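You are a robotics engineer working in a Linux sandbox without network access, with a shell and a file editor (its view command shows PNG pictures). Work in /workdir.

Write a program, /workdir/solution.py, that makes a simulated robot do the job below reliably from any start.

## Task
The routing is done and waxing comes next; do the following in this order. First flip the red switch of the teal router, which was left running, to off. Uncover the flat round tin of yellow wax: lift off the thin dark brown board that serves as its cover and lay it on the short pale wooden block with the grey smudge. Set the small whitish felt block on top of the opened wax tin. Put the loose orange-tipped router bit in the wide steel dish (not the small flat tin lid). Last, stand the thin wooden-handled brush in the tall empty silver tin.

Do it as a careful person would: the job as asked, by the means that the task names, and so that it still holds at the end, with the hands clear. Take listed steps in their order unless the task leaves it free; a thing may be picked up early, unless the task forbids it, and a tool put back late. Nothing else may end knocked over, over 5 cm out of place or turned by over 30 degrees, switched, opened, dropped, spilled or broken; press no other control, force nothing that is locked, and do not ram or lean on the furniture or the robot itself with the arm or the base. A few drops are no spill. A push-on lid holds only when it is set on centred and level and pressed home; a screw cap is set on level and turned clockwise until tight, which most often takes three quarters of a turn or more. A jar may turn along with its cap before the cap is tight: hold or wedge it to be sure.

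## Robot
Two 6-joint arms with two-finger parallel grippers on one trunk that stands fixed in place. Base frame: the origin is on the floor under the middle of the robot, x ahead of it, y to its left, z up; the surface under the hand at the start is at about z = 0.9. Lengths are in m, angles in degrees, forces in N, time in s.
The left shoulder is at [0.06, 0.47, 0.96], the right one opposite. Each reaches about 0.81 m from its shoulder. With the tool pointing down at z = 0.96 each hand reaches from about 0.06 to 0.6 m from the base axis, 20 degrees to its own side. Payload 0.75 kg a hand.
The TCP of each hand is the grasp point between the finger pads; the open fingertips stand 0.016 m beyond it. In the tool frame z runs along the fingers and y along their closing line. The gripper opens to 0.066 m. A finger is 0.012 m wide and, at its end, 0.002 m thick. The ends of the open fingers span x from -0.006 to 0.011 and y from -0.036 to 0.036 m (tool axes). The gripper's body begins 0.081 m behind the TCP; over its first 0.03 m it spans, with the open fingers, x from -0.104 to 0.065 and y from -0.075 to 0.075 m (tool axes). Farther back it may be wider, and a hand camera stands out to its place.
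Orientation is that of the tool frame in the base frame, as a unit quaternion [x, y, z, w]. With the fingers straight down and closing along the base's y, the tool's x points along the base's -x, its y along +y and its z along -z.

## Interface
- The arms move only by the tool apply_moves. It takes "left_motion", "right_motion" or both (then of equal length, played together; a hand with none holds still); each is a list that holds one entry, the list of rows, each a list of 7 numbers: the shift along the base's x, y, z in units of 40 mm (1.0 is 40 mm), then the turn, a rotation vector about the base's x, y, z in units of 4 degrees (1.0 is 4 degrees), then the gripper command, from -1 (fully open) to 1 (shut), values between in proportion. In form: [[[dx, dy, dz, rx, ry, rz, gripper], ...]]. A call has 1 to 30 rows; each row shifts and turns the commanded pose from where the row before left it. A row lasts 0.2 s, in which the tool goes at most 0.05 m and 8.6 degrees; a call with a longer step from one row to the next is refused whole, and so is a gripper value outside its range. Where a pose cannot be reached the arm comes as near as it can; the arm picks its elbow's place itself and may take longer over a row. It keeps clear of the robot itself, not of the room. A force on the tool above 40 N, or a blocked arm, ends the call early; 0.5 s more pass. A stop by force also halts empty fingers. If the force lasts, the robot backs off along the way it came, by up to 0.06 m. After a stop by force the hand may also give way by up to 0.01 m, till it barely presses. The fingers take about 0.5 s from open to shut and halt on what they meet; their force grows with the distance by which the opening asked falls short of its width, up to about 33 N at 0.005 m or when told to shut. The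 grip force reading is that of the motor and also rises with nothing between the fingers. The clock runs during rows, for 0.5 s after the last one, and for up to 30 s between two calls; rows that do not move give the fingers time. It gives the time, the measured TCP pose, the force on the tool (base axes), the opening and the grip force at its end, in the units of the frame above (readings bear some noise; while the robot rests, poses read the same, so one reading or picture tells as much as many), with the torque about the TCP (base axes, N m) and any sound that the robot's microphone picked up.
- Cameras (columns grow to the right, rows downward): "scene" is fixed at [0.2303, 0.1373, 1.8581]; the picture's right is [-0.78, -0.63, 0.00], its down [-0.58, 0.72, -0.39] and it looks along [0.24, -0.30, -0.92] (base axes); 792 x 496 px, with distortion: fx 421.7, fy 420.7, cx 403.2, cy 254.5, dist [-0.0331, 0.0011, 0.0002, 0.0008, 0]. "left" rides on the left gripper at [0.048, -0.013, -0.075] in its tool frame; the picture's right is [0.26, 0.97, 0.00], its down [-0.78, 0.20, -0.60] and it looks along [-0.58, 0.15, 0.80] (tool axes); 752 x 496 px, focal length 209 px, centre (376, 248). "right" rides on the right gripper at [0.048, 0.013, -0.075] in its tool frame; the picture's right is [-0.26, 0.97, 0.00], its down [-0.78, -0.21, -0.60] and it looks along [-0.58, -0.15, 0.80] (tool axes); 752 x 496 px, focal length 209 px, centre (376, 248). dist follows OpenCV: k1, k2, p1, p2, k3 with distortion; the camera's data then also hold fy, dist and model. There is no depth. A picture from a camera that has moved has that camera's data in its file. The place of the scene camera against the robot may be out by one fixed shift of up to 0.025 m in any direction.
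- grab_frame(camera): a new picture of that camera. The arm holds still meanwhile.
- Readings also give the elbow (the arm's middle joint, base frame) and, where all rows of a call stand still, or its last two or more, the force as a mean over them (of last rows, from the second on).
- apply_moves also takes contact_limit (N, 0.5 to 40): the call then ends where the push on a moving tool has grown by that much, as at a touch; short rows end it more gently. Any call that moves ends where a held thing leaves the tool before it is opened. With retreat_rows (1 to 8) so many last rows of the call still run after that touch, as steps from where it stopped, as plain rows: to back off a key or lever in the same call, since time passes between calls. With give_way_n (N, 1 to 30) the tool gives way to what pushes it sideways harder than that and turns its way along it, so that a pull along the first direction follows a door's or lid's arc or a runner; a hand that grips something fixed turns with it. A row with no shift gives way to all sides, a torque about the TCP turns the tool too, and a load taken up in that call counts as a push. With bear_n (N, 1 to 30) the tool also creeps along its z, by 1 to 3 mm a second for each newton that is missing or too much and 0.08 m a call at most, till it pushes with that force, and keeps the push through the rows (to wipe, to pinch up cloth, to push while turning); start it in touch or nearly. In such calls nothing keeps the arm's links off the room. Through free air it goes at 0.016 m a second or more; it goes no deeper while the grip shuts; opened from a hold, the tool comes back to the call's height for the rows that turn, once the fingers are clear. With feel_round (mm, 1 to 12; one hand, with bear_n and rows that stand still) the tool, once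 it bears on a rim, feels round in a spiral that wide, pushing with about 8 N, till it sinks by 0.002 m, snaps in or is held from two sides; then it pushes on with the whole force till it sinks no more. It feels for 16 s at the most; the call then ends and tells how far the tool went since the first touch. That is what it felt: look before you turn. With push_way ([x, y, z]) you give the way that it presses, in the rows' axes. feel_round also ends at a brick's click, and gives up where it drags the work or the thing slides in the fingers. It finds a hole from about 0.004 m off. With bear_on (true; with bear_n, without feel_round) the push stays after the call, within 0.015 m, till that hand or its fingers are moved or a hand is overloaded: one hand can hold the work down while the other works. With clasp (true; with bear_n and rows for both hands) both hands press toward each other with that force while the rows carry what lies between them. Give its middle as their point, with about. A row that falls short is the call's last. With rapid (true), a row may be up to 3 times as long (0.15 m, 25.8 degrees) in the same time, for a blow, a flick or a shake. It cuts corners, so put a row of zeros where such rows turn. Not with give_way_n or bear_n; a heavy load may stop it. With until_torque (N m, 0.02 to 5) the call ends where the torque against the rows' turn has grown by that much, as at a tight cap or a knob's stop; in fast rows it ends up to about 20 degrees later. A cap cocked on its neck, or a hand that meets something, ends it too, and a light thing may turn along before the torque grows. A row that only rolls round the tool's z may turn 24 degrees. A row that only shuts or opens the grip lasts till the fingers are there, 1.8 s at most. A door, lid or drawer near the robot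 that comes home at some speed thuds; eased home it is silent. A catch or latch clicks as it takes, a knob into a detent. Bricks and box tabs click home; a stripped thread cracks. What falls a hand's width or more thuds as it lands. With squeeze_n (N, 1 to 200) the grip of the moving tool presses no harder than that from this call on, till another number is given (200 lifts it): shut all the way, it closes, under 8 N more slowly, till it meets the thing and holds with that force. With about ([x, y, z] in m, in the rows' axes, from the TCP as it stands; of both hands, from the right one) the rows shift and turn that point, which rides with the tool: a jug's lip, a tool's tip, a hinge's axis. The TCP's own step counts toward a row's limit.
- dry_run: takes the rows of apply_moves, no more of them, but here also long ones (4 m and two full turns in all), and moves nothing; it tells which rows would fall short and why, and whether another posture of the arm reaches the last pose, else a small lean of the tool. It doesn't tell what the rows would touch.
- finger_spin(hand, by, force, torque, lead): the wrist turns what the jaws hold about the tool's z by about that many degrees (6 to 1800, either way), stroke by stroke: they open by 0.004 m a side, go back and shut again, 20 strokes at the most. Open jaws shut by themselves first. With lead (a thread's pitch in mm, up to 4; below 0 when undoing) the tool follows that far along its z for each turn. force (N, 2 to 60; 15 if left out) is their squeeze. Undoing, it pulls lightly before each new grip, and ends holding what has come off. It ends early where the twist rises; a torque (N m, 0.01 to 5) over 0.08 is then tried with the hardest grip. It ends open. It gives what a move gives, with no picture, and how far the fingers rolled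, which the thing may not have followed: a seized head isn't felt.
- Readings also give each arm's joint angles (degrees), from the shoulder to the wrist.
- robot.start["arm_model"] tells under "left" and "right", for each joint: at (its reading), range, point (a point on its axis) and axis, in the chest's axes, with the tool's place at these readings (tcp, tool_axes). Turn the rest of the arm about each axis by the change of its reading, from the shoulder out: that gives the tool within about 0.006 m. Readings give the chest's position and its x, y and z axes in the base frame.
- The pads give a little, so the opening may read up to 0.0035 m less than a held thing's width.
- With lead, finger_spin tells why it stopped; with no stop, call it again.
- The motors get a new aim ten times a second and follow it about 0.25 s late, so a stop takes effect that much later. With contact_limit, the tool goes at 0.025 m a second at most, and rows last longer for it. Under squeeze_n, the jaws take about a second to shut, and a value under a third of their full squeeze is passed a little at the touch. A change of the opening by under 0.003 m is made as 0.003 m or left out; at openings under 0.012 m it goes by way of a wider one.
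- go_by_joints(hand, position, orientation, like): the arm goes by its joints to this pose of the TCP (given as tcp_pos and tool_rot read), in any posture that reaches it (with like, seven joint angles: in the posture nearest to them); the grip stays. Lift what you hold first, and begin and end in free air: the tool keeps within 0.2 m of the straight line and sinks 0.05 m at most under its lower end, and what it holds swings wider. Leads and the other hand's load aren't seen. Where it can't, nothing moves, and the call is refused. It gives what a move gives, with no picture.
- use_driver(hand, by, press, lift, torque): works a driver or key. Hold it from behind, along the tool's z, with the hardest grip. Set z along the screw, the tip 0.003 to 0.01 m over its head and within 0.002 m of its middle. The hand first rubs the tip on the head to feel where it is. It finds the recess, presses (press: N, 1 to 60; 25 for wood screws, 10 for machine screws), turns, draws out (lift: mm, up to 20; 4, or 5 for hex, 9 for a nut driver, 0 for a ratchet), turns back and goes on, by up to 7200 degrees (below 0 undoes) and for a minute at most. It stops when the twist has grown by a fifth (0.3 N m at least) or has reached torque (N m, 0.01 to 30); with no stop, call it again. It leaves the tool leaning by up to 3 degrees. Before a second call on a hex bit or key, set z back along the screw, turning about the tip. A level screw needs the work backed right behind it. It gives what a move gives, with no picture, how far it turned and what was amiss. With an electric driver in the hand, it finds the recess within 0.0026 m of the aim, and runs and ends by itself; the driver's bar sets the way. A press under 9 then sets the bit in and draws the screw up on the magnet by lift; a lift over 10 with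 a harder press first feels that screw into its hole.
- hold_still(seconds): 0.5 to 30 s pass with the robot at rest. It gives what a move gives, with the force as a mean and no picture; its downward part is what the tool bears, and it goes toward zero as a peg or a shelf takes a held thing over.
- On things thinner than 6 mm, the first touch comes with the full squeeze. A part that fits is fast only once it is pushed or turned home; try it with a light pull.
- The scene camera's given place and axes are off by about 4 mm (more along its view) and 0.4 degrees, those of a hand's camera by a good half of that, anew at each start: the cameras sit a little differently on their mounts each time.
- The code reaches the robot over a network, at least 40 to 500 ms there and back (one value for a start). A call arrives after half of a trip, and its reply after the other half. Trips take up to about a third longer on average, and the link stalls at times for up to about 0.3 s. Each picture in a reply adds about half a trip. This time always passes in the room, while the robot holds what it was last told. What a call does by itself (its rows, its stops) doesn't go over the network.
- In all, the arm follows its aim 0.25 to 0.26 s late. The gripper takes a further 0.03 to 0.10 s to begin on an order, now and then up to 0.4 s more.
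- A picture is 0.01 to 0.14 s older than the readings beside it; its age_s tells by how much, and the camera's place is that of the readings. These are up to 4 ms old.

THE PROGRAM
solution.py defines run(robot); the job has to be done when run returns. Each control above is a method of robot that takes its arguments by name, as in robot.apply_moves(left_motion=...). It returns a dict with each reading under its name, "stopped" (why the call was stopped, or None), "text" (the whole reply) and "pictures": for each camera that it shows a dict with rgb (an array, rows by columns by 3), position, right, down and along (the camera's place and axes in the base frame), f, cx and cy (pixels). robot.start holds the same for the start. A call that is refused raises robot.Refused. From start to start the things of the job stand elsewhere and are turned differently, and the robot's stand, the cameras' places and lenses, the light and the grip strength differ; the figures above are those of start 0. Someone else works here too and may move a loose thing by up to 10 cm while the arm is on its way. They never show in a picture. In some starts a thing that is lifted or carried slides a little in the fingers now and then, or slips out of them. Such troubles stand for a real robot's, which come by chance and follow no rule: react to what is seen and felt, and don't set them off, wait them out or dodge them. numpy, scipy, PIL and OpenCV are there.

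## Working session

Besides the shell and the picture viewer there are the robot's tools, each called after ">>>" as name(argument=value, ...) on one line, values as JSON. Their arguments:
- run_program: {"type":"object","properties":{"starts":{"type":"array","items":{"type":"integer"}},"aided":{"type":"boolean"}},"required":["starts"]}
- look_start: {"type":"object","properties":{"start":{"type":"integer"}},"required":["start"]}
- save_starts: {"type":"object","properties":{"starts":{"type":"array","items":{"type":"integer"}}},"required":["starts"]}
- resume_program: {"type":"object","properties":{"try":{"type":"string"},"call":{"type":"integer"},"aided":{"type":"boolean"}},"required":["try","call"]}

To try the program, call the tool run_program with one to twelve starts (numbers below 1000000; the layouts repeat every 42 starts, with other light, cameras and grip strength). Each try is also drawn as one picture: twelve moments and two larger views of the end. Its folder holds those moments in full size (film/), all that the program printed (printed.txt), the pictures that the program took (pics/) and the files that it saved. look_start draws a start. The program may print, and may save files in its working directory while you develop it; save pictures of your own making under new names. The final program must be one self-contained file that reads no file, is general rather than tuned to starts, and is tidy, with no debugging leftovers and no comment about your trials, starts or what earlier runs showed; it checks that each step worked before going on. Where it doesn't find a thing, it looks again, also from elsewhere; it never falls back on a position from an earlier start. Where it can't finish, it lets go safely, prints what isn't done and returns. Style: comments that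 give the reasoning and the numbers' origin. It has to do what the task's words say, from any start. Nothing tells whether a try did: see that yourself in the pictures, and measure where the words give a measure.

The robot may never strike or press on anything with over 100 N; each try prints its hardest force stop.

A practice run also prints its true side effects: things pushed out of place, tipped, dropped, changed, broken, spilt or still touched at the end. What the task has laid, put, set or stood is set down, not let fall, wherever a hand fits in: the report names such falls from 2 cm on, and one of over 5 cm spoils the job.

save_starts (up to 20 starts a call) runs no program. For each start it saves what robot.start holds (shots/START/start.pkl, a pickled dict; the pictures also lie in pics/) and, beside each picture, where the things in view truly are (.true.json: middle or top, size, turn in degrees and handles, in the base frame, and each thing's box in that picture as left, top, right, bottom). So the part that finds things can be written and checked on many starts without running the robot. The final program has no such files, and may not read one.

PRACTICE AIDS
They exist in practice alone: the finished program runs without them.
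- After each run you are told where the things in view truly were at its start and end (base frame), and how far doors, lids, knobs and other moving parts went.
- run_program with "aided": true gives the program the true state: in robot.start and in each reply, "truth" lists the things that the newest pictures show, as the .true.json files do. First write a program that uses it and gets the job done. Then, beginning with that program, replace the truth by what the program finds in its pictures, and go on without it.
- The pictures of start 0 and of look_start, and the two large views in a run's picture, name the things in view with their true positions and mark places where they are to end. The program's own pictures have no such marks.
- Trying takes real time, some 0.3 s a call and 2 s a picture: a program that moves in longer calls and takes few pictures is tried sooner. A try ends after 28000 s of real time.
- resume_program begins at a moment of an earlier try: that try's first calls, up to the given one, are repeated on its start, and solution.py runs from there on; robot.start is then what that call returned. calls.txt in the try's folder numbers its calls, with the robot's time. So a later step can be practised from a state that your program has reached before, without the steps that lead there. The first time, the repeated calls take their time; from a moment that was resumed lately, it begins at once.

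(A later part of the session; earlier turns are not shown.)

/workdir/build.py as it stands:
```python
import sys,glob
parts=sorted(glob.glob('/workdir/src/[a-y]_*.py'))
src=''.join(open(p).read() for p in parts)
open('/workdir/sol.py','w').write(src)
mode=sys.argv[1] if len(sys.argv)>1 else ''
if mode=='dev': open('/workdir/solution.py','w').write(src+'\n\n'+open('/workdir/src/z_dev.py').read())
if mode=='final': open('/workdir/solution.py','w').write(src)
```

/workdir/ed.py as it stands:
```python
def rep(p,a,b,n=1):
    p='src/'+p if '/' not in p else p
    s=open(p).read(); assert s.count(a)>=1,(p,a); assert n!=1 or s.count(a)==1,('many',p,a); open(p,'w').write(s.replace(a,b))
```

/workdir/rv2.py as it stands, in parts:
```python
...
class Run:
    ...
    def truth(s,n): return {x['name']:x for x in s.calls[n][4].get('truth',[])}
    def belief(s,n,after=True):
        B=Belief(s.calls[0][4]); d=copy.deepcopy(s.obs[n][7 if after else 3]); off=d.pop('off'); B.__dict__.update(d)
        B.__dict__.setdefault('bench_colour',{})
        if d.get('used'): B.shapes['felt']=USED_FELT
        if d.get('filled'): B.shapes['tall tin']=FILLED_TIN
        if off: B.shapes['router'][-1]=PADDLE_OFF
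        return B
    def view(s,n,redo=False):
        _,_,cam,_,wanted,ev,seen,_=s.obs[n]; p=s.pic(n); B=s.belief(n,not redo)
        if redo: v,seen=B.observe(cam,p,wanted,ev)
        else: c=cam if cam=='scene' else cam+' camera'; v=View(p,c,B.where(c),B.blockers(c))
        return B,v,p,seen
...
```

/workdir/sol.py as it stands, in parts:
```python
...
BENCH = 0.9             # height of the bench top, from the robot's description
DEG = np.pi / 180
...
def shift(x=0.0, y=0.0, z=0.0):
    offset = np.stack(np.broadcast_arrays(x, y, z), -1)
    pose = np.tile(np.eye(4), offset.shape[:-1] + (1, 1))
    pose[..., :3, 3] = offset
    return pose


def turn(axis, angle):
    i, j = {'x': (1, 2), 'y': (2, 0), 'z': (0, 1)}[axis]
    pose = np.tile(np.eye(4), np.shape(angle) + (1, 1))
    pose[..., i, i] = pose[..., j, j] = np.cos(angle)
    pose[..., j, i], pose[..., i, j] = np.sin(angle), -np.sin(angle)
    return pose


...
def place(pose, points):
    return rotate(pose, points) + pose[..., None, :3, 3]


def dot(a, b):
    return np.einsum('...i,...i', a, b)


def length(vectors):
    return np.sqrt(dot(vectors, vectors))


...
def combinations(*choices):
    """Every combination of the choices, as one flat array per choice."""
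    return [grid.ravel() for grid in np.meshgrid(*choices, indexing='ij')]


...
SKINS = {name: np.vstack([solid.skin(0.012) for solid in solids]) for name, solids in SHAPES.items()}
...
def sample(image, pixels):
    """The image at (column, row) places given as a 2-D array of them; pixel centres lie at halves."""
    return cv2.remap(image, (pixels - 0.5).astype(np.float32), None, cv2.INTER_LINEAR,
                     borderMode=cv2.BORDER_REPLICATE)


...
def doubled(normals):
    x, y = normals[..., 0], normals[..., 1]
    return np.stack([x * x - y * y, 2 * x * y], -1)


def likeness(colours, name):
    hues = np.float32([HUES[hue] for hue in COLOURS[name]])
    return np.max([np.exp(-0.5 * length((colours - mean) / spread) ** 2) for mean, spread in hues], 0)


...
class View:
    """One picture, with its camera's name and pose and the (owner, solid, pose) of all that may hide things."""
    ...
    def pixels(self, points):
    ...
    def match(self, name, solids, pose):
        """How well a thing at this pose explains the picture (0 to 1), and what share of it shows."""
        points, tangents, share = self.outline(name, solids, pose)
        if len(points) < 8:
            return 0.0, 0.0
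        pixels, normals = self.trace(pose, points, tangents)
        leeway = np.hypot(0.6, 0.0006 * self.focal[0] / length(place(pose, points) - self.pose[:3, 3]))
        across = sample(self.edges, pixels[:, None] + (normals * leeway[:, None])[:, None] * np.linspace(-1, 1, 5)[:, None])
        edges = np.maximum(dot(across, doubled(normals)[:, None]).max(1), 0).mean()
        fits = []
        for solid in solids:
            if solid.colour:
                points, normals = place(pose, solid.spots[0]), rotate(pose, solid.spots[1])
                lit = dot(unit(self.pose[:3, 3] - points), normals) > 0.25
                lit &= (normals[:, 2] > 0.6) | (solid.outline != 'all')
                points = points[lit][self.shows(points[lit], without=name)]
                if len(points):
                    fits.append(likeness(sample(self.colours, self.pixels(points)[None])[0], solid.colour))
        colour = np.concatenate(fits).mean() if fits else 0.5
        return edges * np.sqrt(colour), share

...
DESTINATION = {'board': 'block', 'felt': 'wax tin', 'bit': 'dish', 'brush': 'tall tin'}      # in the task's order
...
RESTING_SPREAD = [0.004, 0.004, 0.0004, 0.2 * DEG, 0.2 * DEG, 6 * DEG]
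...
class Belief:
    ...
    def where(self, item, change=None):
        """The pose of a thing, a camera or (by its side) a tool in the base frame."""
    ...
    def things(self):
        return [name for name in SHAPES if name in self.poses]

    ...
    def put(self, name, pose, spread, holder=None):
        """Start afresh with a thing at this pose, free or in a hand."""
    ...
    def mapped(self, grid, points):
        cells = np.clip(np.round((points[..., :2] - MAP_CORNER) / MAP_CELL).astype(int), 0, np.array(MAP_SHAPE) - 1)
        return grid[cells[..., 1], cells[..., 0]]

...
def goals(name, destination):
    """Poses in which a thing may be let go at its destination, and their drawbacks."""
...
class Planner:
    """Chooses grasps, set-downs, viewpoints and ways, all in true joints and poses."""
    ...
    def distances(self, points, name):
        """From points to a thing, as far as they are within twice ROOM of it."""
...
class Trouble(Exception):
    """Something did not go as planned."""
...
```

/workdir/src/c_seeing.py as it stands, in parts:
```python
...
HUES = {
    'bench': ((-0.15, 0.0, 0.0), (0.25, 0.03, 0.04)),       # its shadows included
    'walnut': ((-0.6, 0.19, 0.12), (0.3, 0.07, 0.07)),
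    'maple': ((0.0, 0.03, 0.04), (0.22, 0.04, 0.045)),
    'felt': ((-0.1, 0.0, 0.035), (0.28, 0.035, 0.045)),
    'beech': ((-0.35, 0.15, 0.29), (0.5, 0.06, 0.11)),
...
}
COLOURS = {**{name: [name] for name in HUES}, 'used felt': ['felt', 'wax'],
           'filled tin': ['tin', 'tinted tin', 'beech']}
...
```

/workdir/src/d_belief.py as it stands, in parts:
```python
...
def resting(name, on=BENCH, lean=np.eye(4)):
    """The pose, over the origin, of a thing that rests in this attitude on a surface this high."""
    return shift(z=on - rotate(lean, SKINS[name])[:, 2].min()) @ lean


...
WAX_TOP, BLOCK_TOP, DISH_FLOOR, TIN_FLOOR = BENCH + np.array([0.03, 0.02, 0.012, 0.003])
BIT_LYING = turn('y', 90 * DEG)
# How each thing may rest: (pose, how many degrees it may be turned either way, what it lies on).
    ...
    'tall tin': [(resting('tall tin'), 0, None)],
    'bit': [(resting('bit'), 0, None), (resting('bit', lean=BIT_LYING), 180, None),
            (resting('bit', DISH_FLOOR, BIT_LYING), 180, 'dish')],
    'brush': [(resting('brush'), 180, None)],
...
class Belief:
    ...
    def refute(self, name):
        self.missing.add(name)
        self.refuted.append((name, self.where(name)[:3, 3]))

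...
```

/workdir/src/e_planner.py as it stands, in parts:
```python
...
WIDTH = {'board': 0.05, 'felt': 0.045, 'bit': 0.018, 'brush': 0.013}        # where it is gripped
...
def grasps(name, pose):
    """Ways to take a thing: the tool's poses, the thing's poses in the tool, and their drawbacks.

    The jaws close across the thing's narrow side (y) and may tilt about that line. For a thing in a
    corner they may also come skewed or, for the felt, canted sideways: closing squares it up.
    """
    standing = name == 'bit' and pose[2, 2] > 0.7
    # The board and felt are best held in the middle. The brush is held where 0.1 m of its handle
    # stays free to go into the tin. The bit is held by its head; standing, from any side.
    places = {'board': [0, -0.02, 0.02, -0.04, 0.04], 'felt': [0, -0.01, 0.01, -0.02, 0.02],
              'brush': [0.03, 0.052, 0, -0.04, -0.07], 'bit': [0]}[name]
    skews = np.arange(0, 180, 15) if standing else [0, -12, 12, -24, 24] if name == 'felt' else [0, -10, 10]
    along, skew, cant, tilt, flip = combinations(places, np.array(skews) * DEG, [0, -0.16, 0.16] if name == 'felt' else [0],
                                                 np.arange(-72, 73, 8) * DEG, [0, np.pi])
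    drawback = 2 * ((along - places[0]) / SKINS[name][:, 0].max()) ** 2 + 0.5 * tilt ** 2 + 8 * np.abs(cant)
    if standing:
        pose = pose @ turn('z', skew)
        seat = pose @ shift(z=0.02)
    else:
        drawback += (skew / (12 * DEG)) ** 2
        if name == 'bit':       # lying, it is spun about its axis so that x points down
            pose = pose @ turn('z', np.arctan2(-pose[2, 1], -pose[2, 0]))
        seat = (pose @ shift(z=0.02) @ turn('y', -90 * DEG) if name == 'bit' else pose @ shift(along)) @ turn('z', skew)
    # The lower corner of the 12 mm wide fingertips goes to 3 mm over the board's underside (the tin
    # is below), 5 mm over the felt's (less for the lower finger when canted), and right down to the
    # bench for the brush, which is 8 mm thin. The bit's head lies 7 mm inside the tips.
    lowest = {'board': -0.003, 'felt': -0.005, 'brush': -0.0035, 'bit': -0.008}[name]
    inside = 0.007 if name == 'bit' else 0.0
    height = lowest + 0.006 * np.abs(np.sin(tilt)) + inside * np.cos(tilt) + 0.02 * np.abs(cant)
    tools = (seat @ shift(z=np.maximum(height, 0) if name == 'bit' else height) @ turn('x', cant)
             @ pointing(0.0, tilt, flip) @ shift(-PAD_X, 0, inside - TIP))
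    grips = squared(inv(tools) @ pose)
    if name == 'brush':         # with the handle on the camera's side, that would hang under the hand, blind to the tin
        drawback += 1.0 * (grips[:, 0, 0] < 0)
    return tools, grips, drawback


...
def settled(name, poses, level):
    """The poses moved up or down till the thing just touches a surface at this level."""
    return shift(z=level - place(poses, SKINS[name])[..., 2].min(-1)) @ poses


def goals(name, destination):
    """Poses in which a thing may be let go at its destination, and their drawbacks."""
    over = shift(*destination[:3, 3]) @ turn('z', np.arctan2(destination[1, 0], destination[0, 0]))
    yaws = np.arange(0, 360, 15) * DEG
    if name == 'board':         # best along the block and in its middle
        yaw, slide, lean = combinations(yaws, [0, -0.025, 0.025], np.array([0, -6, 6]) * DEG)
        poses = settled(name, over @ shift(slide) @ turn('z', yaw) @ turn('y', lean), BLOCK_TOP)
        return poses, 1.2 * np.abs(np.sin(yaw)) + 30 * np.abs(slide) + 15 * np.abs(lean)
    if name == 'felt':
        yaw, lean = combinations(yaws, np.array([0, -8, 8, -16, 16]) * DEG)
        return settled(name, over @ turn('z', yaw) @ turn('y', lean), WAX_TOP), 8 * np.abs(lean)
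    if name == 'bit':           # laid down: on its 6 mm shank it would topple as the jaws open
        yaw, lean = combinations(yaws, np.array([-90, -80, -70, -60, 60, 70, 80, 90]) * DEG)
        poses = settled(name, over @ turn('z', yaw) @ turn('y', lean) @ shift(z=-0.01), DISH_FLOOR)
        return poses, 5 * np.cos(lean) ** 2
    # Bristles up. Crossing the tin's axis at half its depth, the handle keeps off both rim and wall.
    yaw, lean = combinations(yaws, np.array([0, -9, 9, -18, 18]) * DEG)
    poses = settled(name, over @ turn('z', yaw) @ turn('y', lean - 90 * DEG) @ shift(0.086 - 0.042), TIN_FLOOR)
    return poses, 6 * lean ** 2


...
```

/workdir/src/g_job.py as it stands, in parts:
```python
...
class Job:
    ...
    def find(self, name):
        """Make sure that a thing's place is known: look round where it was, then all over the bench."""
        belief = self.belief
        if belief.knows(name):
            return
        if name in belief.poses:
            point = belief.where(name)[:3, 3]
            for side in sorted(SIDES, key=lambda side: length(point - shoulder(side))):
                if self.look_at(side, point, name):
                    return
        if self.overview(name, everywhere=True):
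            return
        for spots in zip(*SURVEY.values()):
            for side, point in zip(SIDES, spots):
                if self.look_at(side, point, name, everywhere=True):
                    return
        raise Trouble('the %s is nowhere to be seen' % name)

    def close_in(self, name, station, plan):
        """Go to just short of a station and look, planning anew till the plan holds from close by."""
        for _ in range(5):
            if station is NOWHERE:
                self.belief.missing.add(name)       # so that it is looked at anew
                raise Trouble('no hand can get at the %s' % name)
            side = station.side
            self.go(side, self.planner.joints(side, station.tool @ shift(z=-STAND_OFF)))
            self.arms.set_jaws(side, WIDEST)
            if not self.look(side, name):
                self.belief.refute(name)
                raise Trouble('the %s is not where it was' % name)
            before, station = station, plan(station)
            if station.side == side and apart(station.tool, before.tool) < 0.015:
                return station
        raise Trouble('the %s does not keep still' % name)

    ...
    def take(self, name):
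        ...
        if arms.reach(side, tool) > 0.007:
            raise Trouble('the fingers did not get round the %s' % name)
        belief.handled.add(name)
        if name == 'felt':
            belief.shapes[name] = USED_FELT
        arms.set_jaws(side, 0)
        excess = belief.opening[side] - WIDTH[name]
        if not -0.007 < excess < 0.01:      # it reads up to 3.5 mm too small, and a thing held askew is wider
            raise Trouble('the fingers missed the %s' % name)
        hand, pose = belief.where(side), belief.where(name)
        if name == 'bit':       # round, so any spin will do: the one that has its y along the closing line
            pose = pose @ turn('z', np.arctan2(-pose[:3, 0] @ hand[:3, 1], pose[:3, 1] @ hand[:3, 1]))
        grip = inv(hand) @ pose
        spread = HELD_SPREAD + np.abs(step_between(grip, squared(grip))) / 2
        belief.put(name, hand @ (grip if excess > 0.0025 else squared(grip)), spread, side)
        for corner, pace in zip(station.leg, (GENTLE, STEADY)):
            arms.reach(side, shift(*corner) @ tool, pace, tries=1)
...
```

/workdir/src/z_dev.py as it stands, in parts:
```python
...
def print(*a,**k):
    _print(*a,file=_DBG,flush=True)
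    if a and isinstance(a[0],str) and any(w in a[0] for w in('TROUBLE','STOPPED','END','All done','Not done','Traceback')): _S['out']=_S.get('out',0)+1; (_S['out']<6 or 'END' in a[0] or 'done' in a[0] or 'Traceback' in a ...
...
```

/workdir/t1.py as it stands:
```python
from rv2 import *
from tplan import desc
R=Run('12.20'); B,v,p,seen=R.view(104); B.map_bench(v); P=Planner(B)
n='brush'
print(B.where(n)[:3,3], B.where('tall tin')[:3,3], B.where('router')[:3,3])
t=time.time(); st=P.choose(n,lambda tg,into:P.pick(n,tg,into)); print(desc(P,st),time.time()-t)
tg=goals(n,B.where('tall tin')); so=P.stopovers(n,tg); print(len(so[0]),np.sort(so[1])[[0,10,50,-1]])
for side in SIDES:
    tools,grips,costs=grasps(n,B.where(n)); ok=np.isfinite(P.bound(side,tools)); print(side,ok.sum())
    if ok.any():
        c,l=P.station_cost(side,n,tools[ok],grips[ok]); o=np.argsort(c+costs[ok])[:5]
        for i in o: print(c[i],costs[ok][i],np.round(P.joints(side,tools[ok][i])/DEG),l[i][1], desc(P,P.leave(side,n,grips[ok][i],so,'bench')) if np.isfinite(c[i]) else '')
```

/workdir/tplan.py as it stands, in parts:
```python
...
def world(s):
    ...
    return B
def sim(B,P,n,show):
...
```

```bash
cd /workdir; export OMP_NUM_THREADS=1; cat dv.py; python3 dv.py 'runs/01[012]_start*' 2>&1 | cut -c1-170 | tail -40; cat tp.py
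```

```text
"""moves of things that the robot did not make"""
from rv2 import *
for d in sorted(glob.glob(sys.argv[1])):
    try: R=Run(d)
    except Exception: continue
    last={}
    for n,e in sorted(R.calls.items()):
        T=R.truth(n); r=e[4]
        if 'left_tcp_pos' not in r: continue
        for k,t in TN.items():
            if t in T:
                c=np.array(T[t]['centre'])
                if k in last and length((c-last[k][1])[:2])>.02 and abs(c[2]-last[k][1][2])<.002:
                    m=last[k][0]; ds=[min(length(np.array(R.calls[j][4][s+'_tcp_pos'])-last[k][1]) for s in SIDES) for j in (m,n)]
                    held=min(r[s+'_opening'] for s in SIDES)
                    if c[2]<.95 and ds[0]>.03: print(d[5:],m,n,k,'by',np.round((c-last[k][1])[:2]*1e3),'tcp dist',np.round(ds,3),'opening',held,'t',R.calls[m][4]['t'],r['t'])
                last[k]=(n,c)
010_start0 53 54 felt by [-123.   11.] tcp dist [0.04 0.15] opening 0.0 t 116.6 121.8
011_start13 47 49 felt by [57. 71.] tcp dist [0.08 0.1 ] opening 0.066 t 108.8 116.7
011_start7 69 71 dish by [35. 69.] tcp dist [0.12 0.12] opening 0.0459 t 134.5 136.3
011_start8 98 99 brush by [44. 54.] tcp dist [0.09 0.06] opening 0.042 t 202.8 204.4
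012_start10 108 109 brush by [ 13. -53.] tcp dist [0.09 0.06] opening 0.042 t 194.0 195.6
012_start11 49 51 felt by [-2. 59.] tcp dist [0.1  0.06] opening 0.066 t 106.0 108.2
012_start17 51 53 brush by [10. 76.] tcp dist [0.08 0.05] opening 0.0 t 112.2 114.7
012_start19 105 106 brush by [ 87. -24.] tcp dist [0.09 0.05] opening 0.0419 t 205.7 207.3
012_start20 97 99 brush by [27. 37.] tcp dist [0.64 0.12] opening 0.0658 t 182.0 188.7
012_start20 99 101 brush by [29. 38.] tcp dist [0.16 0.12] opening 0.0658 t 188.7 192.4
import sys,json,time,pickle,numpy as np,cv2
from sol import *
from geo import load
np.set_printoptions(precision=2,suppress=True,linewidth=220)
TN={'router':'plunge router','board':'walnut scrap','wax tin':'open wax tin','block':'maple offcut','dish':'steel parts dish','tall tin':'brush tin','bit':'widest router bit','brush':'glue brush','felt':'hard felt block'}
def truth(s):
    D={}
    for c in('left','right','scene'):
        for x in json.load(open(f'shots/{s}/pics/000_{c}.true.json'))['things']: D[x['name']]=x
    return tposes(D.values())
def tposes(L):
    D={x['name']:x for x in L}; T={}
    for n,t in TN.items():
        if t in D:
            x=D[t]; T[n]=shift(*x['centre'])@turn('z',x['yaw']*DEG)
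            if n=='router': T[n]=shift(*x['centre'][:2],BENCH)@turn('z',(x['yaw']+90)*DEG)
    if 'router' not in T and 'blue-banded battery' in D: x=D['blue-banded battery']; T['router']=shift(*x['centre'][:2],BENCH)@turn('z',(x['yaw']+90)*DEG)
    if 'router' not in T and 'wax tin' in T: T['router']=shift(T['wax tin'][0,3]+.09,T['wax tin'][1,3]-.19,BENCH)
    return T
def draw(B,view,pic,seen=(),sc=1):
    im=cv2.resize(np.ascontiguousarray(pic['rgb'][:,:,::-1]),None,fx=sc,fy=sc,interpolation=cv2.INTER_CUBIC)
    for n in B.things():
        P,T,sh=view.outline(n,B.shapes[n],B.where(n))
        col=(0,0,255) if n in B.missing else (0,255,0) if n in seen else (0,255,255)
        for q in view.pixels(place(B.where(n),P))*sc: cv2.circle(im,(int(q[0]),int(q[1])),0,col,1)
    return im
def yawerr(n,A,Bt):
    if n in('wax tin','dish','tall tin','bit'): return 0
    e=(np.arctan2(A[1,0],A[0,0])-np.arctan2(Bt[1,0],Bt[0,0]))/DEG; m=360 if n in('brush','router') else 180
    return (e+m/2)%m-m/2
if __name__=='__main__':
    TR={};FA={}
    for s in eval(sys.argv[1]):
        d=load(s); T=truth(s); t=time.time(); B=Belief(d); view,seen=B.observe('scene',d['pictures']['scene']); t=time.time()-t
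        off=np.median([B.where(n)[:2,3]-T[n][:2,3] for n in seen if n in T],0)
        o=f'{s:2d} {t:.1f}s off {off*1e3}'
        for n in SHAPES:
            if n not in T: continue
            if n not in seen: o+=f' MISS {n}'
            else:
                e=length(B.where(n)[:2,3]-T[n][:2,3]-off)*1e3; y=yawerr(n,B.where(n),T[n])
                if e>8 or abs(y)>5: o+=f' BAD {n} {e:.0f} {y:.0f}'
            good=[(m,sh,*de) for nn,p,m,sh,de in B.log if nn==n and p is not None and length(p[:2,3]-T[n][:2,3]-off)<.01 and abs(yawerr(n,p,T[n]))<10]
            bad=[(m*min(1,.4+sh),sh,*de,*p[:2,3],s) for nn,p,m,sh,de in B.log if nn==n and p is not None and sh>.25 and not(length(p[:2,3]-T[n][:2,3]-off)<.01 and abs(yawerr(n,p,T[n]))<10)]
            if good: TR.setdefault(n,[]).append((*max(good),s))
            if bad: FA.setdefault(n,[]).append(max(bad))
        print(o,flush=True); cv2.imwrite(f'v/s{s}.png',draw(B,view,d['pictures']['scene'],seen))
    for n in SHAPES:
        a=np.array(sorted(TR.get(n,[]))); b=np.array(sorted(FA.get(n,[]))[::-1]); print(n,len(a),'median',np.median(a,0),'\n  worst',*a[:4],'\n  false',*b[:4])
```

```bash
cd /workdir; export OMP_NUM_THREADS=1; cat > tmove.py <<'E'
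"""planner coverage when a thing has been moved by 5-10 cm"""
from tplan import *
rng=np.random.default_rng(1); bad=Counter(); tot=Counter()
what=sys.argv[2].split(',')
for s in eval(sys.argv[1]):
    for mv in what:
      for rep_ in range(int(sys.argv[3])):
        B=world(s); P=Planner(B)
        n=mv if mv in DESTINATION else [k for k,v in DESTINATION.items() if v==mv][0]
        for k in DESTINATION:
            if k==n: break
            B.put(k,goals(k,B.where(DESTINATION[k]))[0][0],RESTING_SPREAD)
        for _ in range(30):
            a=rng.uniform(0,6.283); r=rng.uniform(.05,.1); d=np.array([np.cos(a),np.sin(a),0])*r
            sw=place(B.where(mv),SKINS[mv])+np.linspace(.3,1,5)[:,None,None]*d
            if min(P.distances(sw,o).min() for o in B.things() if o!=mv and not(mv=='wax tin' and o=='board'))>.004 and B.mapped(B.inland,sw[-1]).min()>.005: break
        else: continue
        B.put(mv,shift(*d)@B.where(mv),RESTING_SPREAD); out=[]; at=B.where(mv)[:2,3]
        sim(B,P,n,out.append); tot[mv]+=1
        worst=[o for o in out if 'NOWHERE' in o or 'DRAG' in o]
        if worst: bad[mv]+=1; print(s,mv,np.round(at,2),'yaw %.0f'%(np.arctan2(*truth(s)[mv][[1,0],0])/DEG),'R',np.round(at-B.where('router')[:2,3],2),' // '.join(o[6:75] for o in worst[:2]),flush=True)
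print(tot,bad)
E
(python3 tmove.py "range(0,40)" brush 2 > o1.txt &  python3 tmove.py "range(0,40)" "felt,bit,block,dish,tall tin" 1 > o2.txt; wait); cut -c1-200 o1.txt o2.txt
```

```text
0 brush [ 0.58 -0.11] yaw 176 R [ 0.03 -0.06] pick NOWHERE 0.6s DRAG right 12.0 az   80 tilt  55 [-26. -97.   0.] 3
32 brush [ 0.39 -0.23] yaw 77 R [-0.16 -0.23] pick right  7.2 az   77 tilt  32 bench 1.0s DRAG right  3.9 az    0 t
Counter({'brush': 80}) Counter({'brush': 2})
2 felt [0.64 0.05] yaw 115 R [0.09 0.1 ] pick left   9.9 az  -57 tilt  49 wax tin 1.0s DRAG NOWHERE 0.6s leg [
13 bit [ 0.62 -0.03] yaw -9 R [ 0.07 -0.13] pick NOWHERE 0.2s
16 bit [ 0.55 -0.02] yaw 134 R [ 0.05 -0.07] pick NOWHERE 0.2s
22 felt [0.51 0.08] yaw 56 R [-0.04  0.13] pick right 11.7 az   32 tilt  48 wax tin 2.1s DRAG left   3.4 az    0 // pick left  13.9 az -101 tilt  41 wax tin 1.2s DRAG left   3.6 az  -40
34 felt [0.62 0.17] yaw 172 R [0.07 0.07] pick NOWHERE 2.7s DRAG left   3.1 az  -80 tilt  45 [26. 97.  0.] 0.8s
35 bit [ 0.52 -0.06] yaw -9 R [-0.03 -0.06] pick NOWHERE 0.3s
Counter({'felt': 40, 'bit': 40, 'block': 40, 'dish': 40, 'tall tin': 40}) Counter({'felt': 3, 'bit': 3})/workdir/tplan.py:2: RuntimeWarning: invalid value encountered in arccos
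  def desc(P,st): return 'NOWHERE' if st is NOWHERE else '%-5s %4.1f az %4.0f tilt %3.0f %s'%(st.side,st.cost,np.arctan2(st.tool[1,2],st.tool[0,2])/DEG,np.arccos(-st.tool[2,2])/DEG,st.into or np.round(st.leg*1e3))
```

```bash
cd /workdir; export OMP_NUM_THREADS=1; python3 - <<'E'
from ed import rep
rep('e_planner.py','''    The jaws close across the thing's narrow side (y) and may tilt about that line. For a thing in a
    corner they may also come skewed or, for the felt, canted sideways: closing squares it up.
    """
    standing = name == 'bit' and pose[2, 2] > 0.7
''','''    The jaws close across the thing's narrow side (y) and may tilt about that line. For a thing in a
    corner they may also come skewed or canted sideways: closing squares it up.
    """
    upright = name == 'bit' and abs(pose[2, 2]) > 0.7       # on its shank or, after a fall, on its head
''')
rep('e_planner.py','''    # stays free to go into the tin. The bit is held by its head; standing, from any side.''','''    # stays free to go into the tin. The bit is held by its head; upright, from any side.''')
rep('e_planner.py','''    skews = np.arange(0, 180, 15) if standing else [0, -12, 12, -24, 24] if name == 'felt' else [0, -10, 10]
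    along, skew, cant, tilt, flip = combinations(places, np.array(skews) * DEG, [0, -0.16, 0.16] if name == 'felt' else [0],
                                                 np.arange(-72, 73, 8) * DEG, [0, np.pi])
    drawback = 2 * ((along - places[0]) / SKINS[name][:, 0].max()) ** 2 + 0.5 * tilt ** 2 + 8 * np.abs(cant)
    if standing:
        pose = pose @ turn('z', skew)
        seat = pose @ shift(z=0.02)
''','''    skews = np.arange(0, 180, 15) if upright else [0, -10, 10] if name == 'board' else [0, -11, 11, -23, 23]
    cants = {'board': [0], 'felt': [0, -9, 9], 'brush': [0, -15, 15], 'bit': [0, -15, 15]}[name]
    along, skew, cant, tilt, flip = combinations(places, np.multiply(skews, DEG), np.multiply(cants, DEG),
                                                 np.arange(-72, 73, 8) * DEG, [0, np.pi])
    drawback = 2 * ((along - places[0]) / SKINS[name][:, 0].max()) ** 2 + 0.5 * tilt ** 2 + 8 * np.abs(cant)
    if upright:
        pose = pose @ turn('z', skew)
        seat = pose @ shift(z=0.02) @ turn('y', np.pi * (pose[0, 2, 2] < 0))
''')
rep('e_planner.py','''    lowest = {'board': -0.003, 'felt': -0.005, 'brush': -0.0035, 'bit': -0.008}[name]
    inside = 0.007 if name == 'bit' else 0.0
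    height = lowest + 0.006 * np.abs(np.sin(tilt)) + inside * np.cos(tilt) + 0.02 * np.abs(cant)
''','''    lowest = {'board': -0.003, 'felt': -0.005, 'brush': -0.0035, 'bit': -0.008}[name]
    inside = 0.007 if name == 'bit' else 0.0
    height = lowest + 0.006 * np.abs(np.sin(tilt)) + inside * np.cos(tilt) + WIDTH[name] / 2 * np.abs(cant)
''')
E
python3 build.py dev; python3 t1.py
```

```text
[0.57 0.18 0.9 ] [ 0.7  -0.18  0.94] [0.61 0.05 0.9 ]
left   6.5 az   26 tilt  35 bench 0.7098009586334229
115 [0.3  0.54 1.46 6.33]
left 605
2.0591611528873703 3.075302195202849 [ 33.  39.  61.   5.  64. 102.] [0.   0.   0.06] left   2.5 az  -90 tilt   7 bench
3.209959099618711 2.225276659991897 [35. 40. 58. -1. 67. 96.] [-0.01  0.01  0.06] left   2.6 az   -0 tilt   0 bench
2.3650692989337285 3.2215185567004694 [ 46.  43.  58. -35.  71. 109.] [-0.03 -0.01  0.05] left   0.9 az  -30 tilt  31 bench
2.619203475295113 3.0655544377696744 [ 36.  41.  58.  -5.  68. 109.] [0.   0.   0.06] left   2.6 az   90 tilt   1 bench
1.799911354892848 4.075302195202849 [ 34.  39.  61.   4.  64. -78.] [0.   0.   0.06] left   2.5 az  -90 tilt   7 bench
right 5
inf 4.014845012079046 [ 47.  59.  50.  90.  17. 100.] [0.   0.   0.06] 
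inf 3.014845012079046 [ 47.  59.  49.  87.  17. -76.] [0.   0.   0.06] 
inf 4.855122789856823 [47. 59. 48. 88. 19. 70.] [0.   0.   0.06] 
inf 3.855122789856823 [  47.   59.   48.   86.   19. -107.] [0.   0.   0.06] 
inf 5.594061020796961 [ 57.  59.  48. -85.  19. -89.] [0.   0.   0.06] 
```

```bash
cd /workdir; export OMP_NUM_THREADS=1; cat fr.py; ./dd 12.17 0 60 felt | grep -v "reach\|flip" | head -40
```

```text
"""true and best false match per thing in the first scene picture; saves the beliefs"""
from tp import *
import pickle
out={}
for s in eval(sys.argv[1]):
    st=load(s); B=Belief(st); T=truth(s)
    v,seen=B.observe('scene',st['pictures']['scene'],list(SHAPES)); B.map_bench(v)
    o=f'{s:2d}'
    for n in ['board','bit','brush','felt','dish','tall tin','block']:
        if n not in B.poses: o+=f' {n} unseen'; continue
        p=B.where(n); m=B.best_of(v,n,[p],RESTING_SPREAD)[0]; ok=length((p-T[n])[:2,3])<.04
        C=B.changed(B.no_change); C.handled={n}; C.missing.add(n); C.aim(v)
        poses=[q for rest,span,sup in RESTS[n] for q in v.candidates(n,C.shapes[n],rest,span,WORK_AREA,6) if v.suits(q) and length((q-p)[:2,3])>.08 and C.plausible(v,n,q,sup)]
        f,q=C.best_of(v,n,poses,RESTING_SPREAD)
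        o+=f' | {n} {m:.2f}{"" if ok else "WRONG"} {f:.2f}'+(f' @{q[0,3]:.2f},{q[1,3]:.2f}' if f>.36 else '')
    print(o,flush=True); pickle.dump(B.bare,open(f'v/bare{s}.pkl','wb'))
 3 t6 look scene 10.7s felt 0.49/1.0 mv99 e[-224 -152 0]
 5 t21 look left 0.6s felt 0.46/1.0 mv34 e[-214 -129 0]
 8 t29 look right 0.6s felt 0.42/1.0 mv1 e[-215 -129 0]
 10 t33 look scene 0.5s felt 0.50/0.9 mv1 e[-215 -129 0]
 13 t45 look right 0.2s
 14 shut 0.0
 16 t48 look right 0.2s
 TEXT 18 ['heard: click']
 23 t58 look right 0.2s
 25 t64 look scene 0.5s felt 0.50/0.9 mv1 e[-215 -129 0]
 25 pick board left cost 2.6 az -90 tilt 32 q [ 22 29 75 32 67 -79] into block leg [ 0 0 62] 0.2s
 27 t70 look left 0.2s
 27 pick board left cost 2.7 az -90 tilt 32 q [ 22 29 75 32 67 -79] into block leg [ 0 0 62] 0.1s
 29 t72 look left 0.2s
 31 shut 48.8
 34 t79 look left 0.2s
 34 leave left cost 1.1 az -16 tilt 32 q [21 41 56 -3 51 6] into block leg [-25 7 55] 0.0s
 36 t83 look left 0.1s
 36 leave left cost 1.2 az -15 tilt 32 q [21 41 57 -4 51 7] into block leg [-25 7 55] 0.0s
 38 t85 look left 0.1s
 38 leave left cost 1.2 az -16 tilt 32 q [21 41 56 -3 51 6] into block leg [-25 7 55] 0.0s
 40 t88 look left 0.1s
 44 t94 look left 0.1s
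 46 t99 look scene 0.9s felt 0.50/1.0 mv14 e[-211 -133 0]
 46 pick felt left cost 7.6 az -66 tilt 33 q [ 58 35 70 6 42 -27] into wax tin leg [50 0 17] 1.3s
 46 pick felt left cost 7.6 az -66 tilt 33 q [ 58 35 70 6 42 -27] into bench leg [50 0 17] 1.0s
 46 drag right cost 1.2 az 40 tilt 15 q [ 51 19 90 -3 57 103] into None leg [-18 -68 0] 0.1s
 48 t107 look right 0.4s felt 0.47/1.0 mv7 e[-217 -134 0]
 48 drag right cost 1.4 az 40 tilt 15 q [ 52 18 91 -4 56 103] into None leg [ 0 -130 0] 0.2s
 49 shut 0.0
 52 t112 look right 0.3s felt 0.54/0.7 mv3 e[-219 -133 0]
 59 t125 look right 0.4s felt 0.37/1.0 mv6 e[-221 -264 0]
Trouble: the fingers missed the felt
Trouble: the fingers missed the felt
Trouble: the fingers missed the felt
Trouble: the fingers missed the felt
Trouble: the fingers missed the felt
Trouble: the fingers missed the felt
Trouble: the fingers missed the felt
Not done: move the felt to the wax tin, move the bit to the dish, move the brush to the tall tin, check the board, check the felt, check the bit, chec
```

```bash
cd /workdir; export OMP_NUM_THREADS=1; cp sol.py sol_old.py; python3 - <<'E'
from ed import rep
rep('c_seeing.py','''        edges = np.maximum(dot(across, doubled(normals)[:, None]).max(1), 0).mean()
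        fits = []
''','''        edges = np.maximum(dot(across, doubled(normals)[:, None]).max(1), 0)
        if solids[0].colour in ('felt', 'used felt') and pose[2, 3] < BENCH + 0.02:
            # Felt has the bench's own colour, so a bare strip between two other things has its looks.
            # Edges with anything darker or brighter beside them are those things' own, and hardly count.
            beside = sample(self.colours, pixels[:, None] + (normals * (leeway + 2)[:, None])[:, None] * [[-1], [1]])
            edges *= np.where(np.maximum(likeness(beside, 'bench'), likeness(beside, solids[0].colour)).min(1) > 0.01, 1, 0.3)
        fits = []
''')
rep('c_seeing.py','return edges * np.sqrt(colour), share','return edges.mean() * np.sqrt(colour), share')
E
python3 build.py dev; cat > t2.py <<'E'
from rv2 import *
import sol_old
for d in sorted(glob.glob('runs/01[12]_start*')):
    R=Run(d); o=d[5:]
    for n,e in R.obs.items():
        B=R.belief(n)
        if 'felt' not in B.poses or 'felt' in B.holder or B.where('felt')[2,3]>.92 or 'felt' not in e[6] or 'felt' not in e[4]: continue
        B,v,p,seen=R.view(n); m,sh=v.match('felt',B.shapes['felt'],B.where('felt')); m0=sol_old.View.match(v,'felt',B.shapes['felt'],B.where('felt'))[0]
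        if sh>.35: o+=f' {e[2][0]}{m0*100:.0f}>{m*100:.0f}'
    print(o[:150])
E
python3 t2.py
```

```text
011_start13 s81>73 l42>42 r70>62 s78>71 s81>74 s82>74 l61>61 l55>55 l60>60 l66>66
011_start2 s61>60 l60>60 s62>61 s63>62 s61>61 l62>61 l57>56
011_start3 s65>65 l73>72 r80>80 s64>64 s65>65 s68>68 l70>70 l72>72 l71>71 s74>74 l81>81 l74>74
011_start5 s65>65 l78>77 r78>75 s68>68 s68>68 s68>68 l80>80 l74>71
011_start6 s73>73 l77>75 r67>67 s75>75 s75>75 s74>74 l76>61 l72>56
011_start7 s64>64 l67>67 r76>76 s68>68 s68>68 s66>66 l84>61 l84>65
011_start8 s71>71 r73>73 s69>69 s71>71 s68>68 l66>66 l63>63
011_start9 s75>75 l74>74 r72>72 s75>75 s76>76 s73>73 l87>87 l81>81
012_start10 s77>71 s78>72 s77>71 s77>71 l82>77 l74>68
012_start11 s59>59 l62>62 r71>71 s59>59 s59>59 s67>65 l80>66 l58>47 s66>66 l78>78 l75>75 s68>68 l69>69 l61>61
012_start12 s75>75 l77>74 r79>79 s75>75 s75>75 s72>72 l79>75 l78>67
012_start14 s73>73 l60>60 r63>63 s74>74 s73>73 s74>74 l66>66 l71>71
012_start15 s79>79 r65>65 s78>78 s79>79 s77>77 s79>79 l57>57 l56>54
012_start16 s68>68 l75>62 r79>74 s72>72 s74>74 s74>74 l74>74 l64>64
012_start17 s49>18 l46>22 r42>15 s50>21 s50>22 s50>18 r47>18 r54>18 r36>14 s49>28 l42>20 l48>23 s54>45 l43>24 l48>29 s53>43 l31>18 l47>28 s53>42 l43>2
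012_start19 s67>67 l71>53 s67>67 s68>68 s66>66 l78>78 l61>61
012_start20 s62>53 l70>70 r74>67 s62>52 s63>54 s62>53 l74>64 l50>43
012_start7 s64>64 l67>67 r76>76 s68>68 s68>68 s65>65 l84>62 l83>65
```

```bash
cd /workdir; export OMP_NUM_THREADS=1; python3 - <<'E'
from ed import rep
rep('c_seeing.py','''            # Edges with anything darker or brighter beside them are those things' own, and hardly count.
            beside = sample(self.colours, pixels[:, None] + (normals * (leeway + 2)[:, None])[:, None] * [[-1], [1]])
            edges *= np.where(np.maximum(likeness(beside, 'bench'), likeness(beside, solids[0].colour)).min(1) > 0.01, 1, 0.3)
''','''            # Edges with anything but bench outside them may be those things' own, and hardly count.
            outward = normals * (np.sign(dot(normals, pixels - pixels.mean(0))) * (leeway + 2))[:, None]
            edges *= np.where(likeness(sample(self.colours, (pixels + outward)[None])[0], 'pale') > 0.01, 1, 0.3)
''')
rep('c_seeing.py',"""COLOURS = {**{name: [name] for name in HUES}, 'used felt': ['felt', 'wax'],""","""COLOURS = {**{name: [name] for name in HUES}, 'pale': ['bench', 'felt'], 'used felt': ['felt', 'wax'],""")
E
python3 build.py dev; python3 t2.py | cut -c1-130 | grep "start\(6\|7\|11\|16\|17\|19\|20\) "
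```

```text
011_start6 s73>73 l77>75 r67>67 s75>75 s75>75 s74>74 l76>66 l72>60
011_start7 s64>64 l67>67 r76>76 s68>68 s68>68 s66>66 l84>66 l84>69
012_start11 s59>59 l62>62 r71>71 s59>59 s59>59 s67>65 l80>72 l58>54 s66>66 l78>78 l75>75 s68>68 l69>69 l61>61
012_start16 s68>68 l75>66 r79>75 s72>72 s74>74 s74>74 l74>74 l64>64
012_start17 s49>18 l46>22 r42>15 s50>21 s50>22 s50>18 r47>18 r54>18 r36>14 s49>28 l42>20 l48>23 s54>31 l43>20 l48>22 s53>29 l31>15
012_start19 s67>67 l71>58 s67>67 s68>68 s66>66 l78>78 l61>61
012_start20 s62>53 l70>70 r74>67 s62>52 s63>54 s62>53 l74>64 l50>43
012_start7 s64>64 l67>67 r76>76 s68>68 s68>68 s65>65 l84>69 l83>69
```

```bash
cd /workdir; export OMP_NUM_THREADS=1; python3 - <<'E'
from ed import rep
rep('g_job.py','''            raise Trouble('the fingers missed the %s' % name)''','''            belief.refute(name)
            raise Trouble('the fingers missed the %s' % name)''')
rep('g_job.py','''        raise Trouble('the %s is nowhere to be seen' % name)''','''        belief.refuted.clear()      # one of the places that were ruled out may have been right after all
        raise Trouble('the %s is nowhere to be seen' % name)''')
rep('d_belief.py','''BIT_LYING = turn('y', 90 * DEG)''','''BIT_LYING, BIT_HEADFIRST = turn('y', 90 * DEG), turn('y', 180 * DEG)''')
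rep('d_belief.py','''    'bit': [(resting('bit'), 0, None), (resting('bit', lean=BIT_LYING), 180, None),
            (resting('bit', DISH_FLOOR, BIT_LYING), 180, 'dish')],''','''    'bit': [(resting('bit'), 0, None), (resting('bit', DISH_FLOOR, BIT_LYING), 180, 'dish'),
            (resting('bit', DISH_FLOOR, BIT_HEADFIRST), 0, 'dish'), (resting('bit', lean=BIT_HEADFIRST), 0, None),
            (resting('bit', lean=BIT_LYING), 180, None)],''')
rep('e_planner.py','''    if name == 'bit':           # laid down: on its 6 mm shank it would topple as the jaws open
        yaw, lean = combinations(yaws, np.array([-90, -80, -70, -60, 60, 70, 80, 90]) * DEG)
        poses = settled(name, over @ turn('z', yaw) @ turn('y', lean) @ shift(z=-0.01), DISH_FLOOR)
        return poses, 5 * np.cos(lean) ** 2
''','''    if name == 'bit':           # laid down, or on its head: on its 6 mm shank it would topple as the jaws open
        yaw, lean = combinations(yaws, np.array([60, 70, 80, 90, 100, 110, 120, 180, 240, 250, 260, 270, 280, 290, 300]) * DEG)
        poses = settled(name, over @ turn('z', yaw) @ turn('y', lean) @ shift(z=-0.01), DISH_FLOOR)
        return poses, np.minimum(5 * np.cos(lean) ** 2, 1 + 4 * np.abs(np.sin(lean)))
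''')
E
./dd 12.15 30 52 "block board" | grep -v "reach" ; python3 - <<'E'
import sys; sys.path.insert(0,'/workdir')
from rv2 import *
R=Run('12.11'); last=None
for n in sorted(R.calls):
    T=R.truth(n)
    if 'brush tin' in T:
        c=np.array(T['brush tin']['centre'])
        if last is not None and length(c-last[1])>.002: print(last[0],n,c-last[1])
        last=(n,c)
E
```

```text
 30 t81 look left 0.2s board 0.90/0.9 mv2 e[-6 5 1]
 30 pick board left cost 0.4 az -90 tilt 16 q [ 26 19 88 16 66 111] into block leg [ 0 0 62] 0.1s
 33 t85 look left 0.1s board 0.92/0.8 mv1 e[-6 5 2]
 36 shut 49.0
 39 t94 look left 0.1s board 0.88/0.7 mv2 e[-5 6 3]
 39 leave left cost 0.1 az -58 tilt 15 q [ 22 34 65 10 69 140] into block leg [ 0 0 62] 0.0s
 41 t97 look left 0.2s board 0.86/0.7 mv2 e[-5 7 1] block 0.82/0.8 mv1 e[-5 6 1]
 41 leave left cost 0.2 az -58 tilt 15 q [ 22 34 65 9 69 140] into block leg [ 0 0 62] 0.0s
 43 t100 look left 0.2s board 0.84/0.7 mv2 e[-6 6 1] block? 0.00/0.0 mv3 e[-8 6 1]
 44 t100 look scene 0.7s board 0.90/0.6 mv3 e[-6 6 -1] block?! 0.28/0.6 mv0 e[-7 6 1]
 44 TROUBLE the block has been moved
 46 t108 look scene 0.7s block 0.76/1.0 mv1 e[-7 6 0]
 47 t108 look left 0.3s board 0.40/0.7 mv5 e[-7 6 3]
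 47 leave left cost 0.1 az -59 tilt 15 q [ 22 34 66 10 69 140] into block leg [ 0 0 62] 0.0s
 49 t116 look left 0.1s board 0.87/0.7 mv2 e[-6 5 1] block 0.81/0.7 mv1 e[-7 6 0]
 49 leave left cost 0.1 az -57 tilt 15 q [ 22 33 67 10 68 140] into block leg [ 0 0 62] 0.0s
 51 t119 look left 0.1s board 0.84/0.7 mv2 e[-6 6 0] block? 0.00/0.0 mv1 e[-8 6 0]
 52 t119 look scene 0.7s board 0.90/0.6 mv3 e[-6 7 0] block 0.35/0.6 mv2 e[-7 6 0]
 52 leave left cost 0.3 az -64 tilt 16 q [ 21 34 66 12 69 139] into block leg [ 0 0 62] 0.0s
177 178 [-0.   -0.01  0.  ]
178 179 [ 0. -0.  0.]
181 182 [ 0. -0. -0.]
```

```bash
cd /workdir; export OMP_NUM_THREADS=1; python3 build.py dev; ./dd 12.11 168 186 "brush tall tin"; python3 rv2.py 12.15:43,44+12.11:175,178 2>&1 | tail -1; cat gp.py
```

```text
168 reach x1 miss 34.1 [-2.4 6.2 30.1]
169 reach x1 miss 34.7 [ 0.4 -5.3 -31.1]
171 t338 look right 0.4s tall tin? 0.00/0.0 mv0 e[ 1 -1 0] brush? 0.17/0.5 mv1 e[ 2 -11 -43]
172 t338 look scene 0.3s tall tin 0.73/0.8 mv1 e[ 1 -1 0] brush? 0.10/0.8 mv0 e[ 2 -11 -44]
172 leave right cost 1.3 az 90 tilt 77 q [-3 38 72 77 88 71] into tall tin leg [ 1 34 105] 0.0s
172 reach x0 miss 2.8 [-0.5 -0.3 2.3] F
173 reach x1 miss 33.3 [-0.7 6.1 29.6]
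174 reach x1 miss 32.8 [ 1. -6.7 -29.4]
176 t346 look right 0.4s tall tin? 0.00/0.0 mv0 e[ 1 -1 0] brush? 0.19/0.5 mv1 e[ 2 -11 -44]
177 t346 look scene 0.3s tall tin 0.71/0.8 mv1 e[ 1 -1 0] brush? 0.09/0.8 mv0 e[ 2 -11 -44]
177 leave right cost 1.3 az 91 tilt 77 q [-3 38 71 76 89 71] into tall tin leg [ 0 34 105] 0.0s
177 reach x0 miss 2.3 [ 1.4 0.1 -0.4] F
179 reach x2 miss 1.3 [ 0.8 -0.4 -0.1]
180 t352 look right 0.3s tall tin? 0.00/0.0 mv0 e[ 2 10 0] brush? 0.20/0.5 mv2 e[ 2 -11 -42]
181 t352 look scene 0.4s tall tin 0.51/0.7 mv8 e[ 5 4 -1] brush? 0.09/0.8 mv0 e[ 2 -11 -42]
182 reach x1 miss 3.5 [ 0.1 -0.6 -3. ]
184 reach x1 miss 6.5 [0.3 0.3 5.9]
186 t360 look right 1.5s brush 0.53/0.6 mv201 e[1 9 0]
KeyError: 175
"""gp.py run.start a b side opening: believed gaps per thing at calls"""
from rv2 import *
R=Run(sys.argv[1]); a,b=int(sys.argv[2]),int(sys.argv[3]); side=sys.argv[4]
for n in range(a,b+1):
    if R.calls[n][2]=='grab_frame': continue
    B=R.belief(max(k for k in R.obs if k<=n)); r=R.calls[n][4]; B.read(r); P=Planner(B)
    g=P.gaps(side,B.true_joints(side),B.opening[side]); names=['bench','clutter']+[x for x in B.things() if x not in B.holder]
    t=B.where(side); print(n,R.calls[n][2][:5],'tip',np.round(place(t,np.array([[PAD_X,0,TIP]]))[0]*1e3),'F',r[side+'_contact_force'],'q',np.round(B.joints[side]/DEG),{k:round(x*1e3) for k,x in zip(names,g) if x<.015})
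```

```bash
cd /workdir; export OMP_NUM_THREADS=1; ./dd 12.11 140 168 "brush tall tin" | grep -v "reach\|pick"; python3 rv2.py 12.11:171,172+12.15:43,44 && echo ok
```

```text
141 t289 look right 0.2s brush 0.86/1.0 mv2 e[0 1 0]
144 t292 look right 0.1s brush 0.83/1.0 mv1 e[-1 0 0]
146 shut 12.9
149 t298 look right 0.2s brush 0.79/0.5 mv5 e[0 0 0]
149 leave right cost 2.7 az 88 tilt 83 q [-3 39 75 83 88 67] into tall tin leg [ 2 34 105] 0.0s
152 t310 look right 0.4s tall tin? 0.00/0.0 mv0 e[2 0 0] brush 0.57/0.5 mv5 e[ 1 -7 4]
153 t310 look scene 0.2s tall tin 0.71/0.7 mv1 e[1 0 0] brush 0.32/0.9 mv5 e[ 1 -5 3]
153 leave right cost 1.7 az 87 tilt 77 q [-3 36 75 78 85 70] into tall tin leg [ 2 34 105] 0.0s
155 t312 look right 0.4s tall tin? 0.00/0.0 mv0 e[1 0 0] brush 0.57/0.5 mv2 e[ 2 -5 4]
156 t312 look scene 0.2s tall tin 0.66/0.8 mv1 e[1 0 0] brush? 0.36/0.8 mv1 e[ 2 -4 4]
156 leave right cost 1.5 az 89 tilt 77 q [-3 37 74 78 87 70] into tall tin leg [ 2 34 105] 0.0s
161 t322 look right 0.4s tall tin? 0.00/0.0 mv0 e[1 0 0] brush? 0.23/0.5 mv1 e[ 1 -11 -37]
162 t322 look scene 0.3s tall tin 0.74/0.8 mv0 e[1 0 0] brush? 0.14/0.8 mv0 e[ 1 -11 -37]
162 leave right cost 1.3 az 89 tilt 77 q [-3 37 73 77 87 70] into tall tin leg [ 2 34 105] 0.0s
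166 t330 look right 0.4s tall tin? 0.00/0.0 mv0 e[ 1 -1 0] brush? 0.22/0.5 mv1 e[ 2 -12 -41]
167 t330 look scene 0.3s tall tin 0.72/0.8 mv1 e[ 2 -1 0] brush? 0.11/0.8 mv0 e[ 2 -12 -42]
167 leave right cost 1.3 az 90 tilt 77 q [-3 38 72 77 88 71] into tall tin leg [ 1 34 105] 0.0s
ok
```

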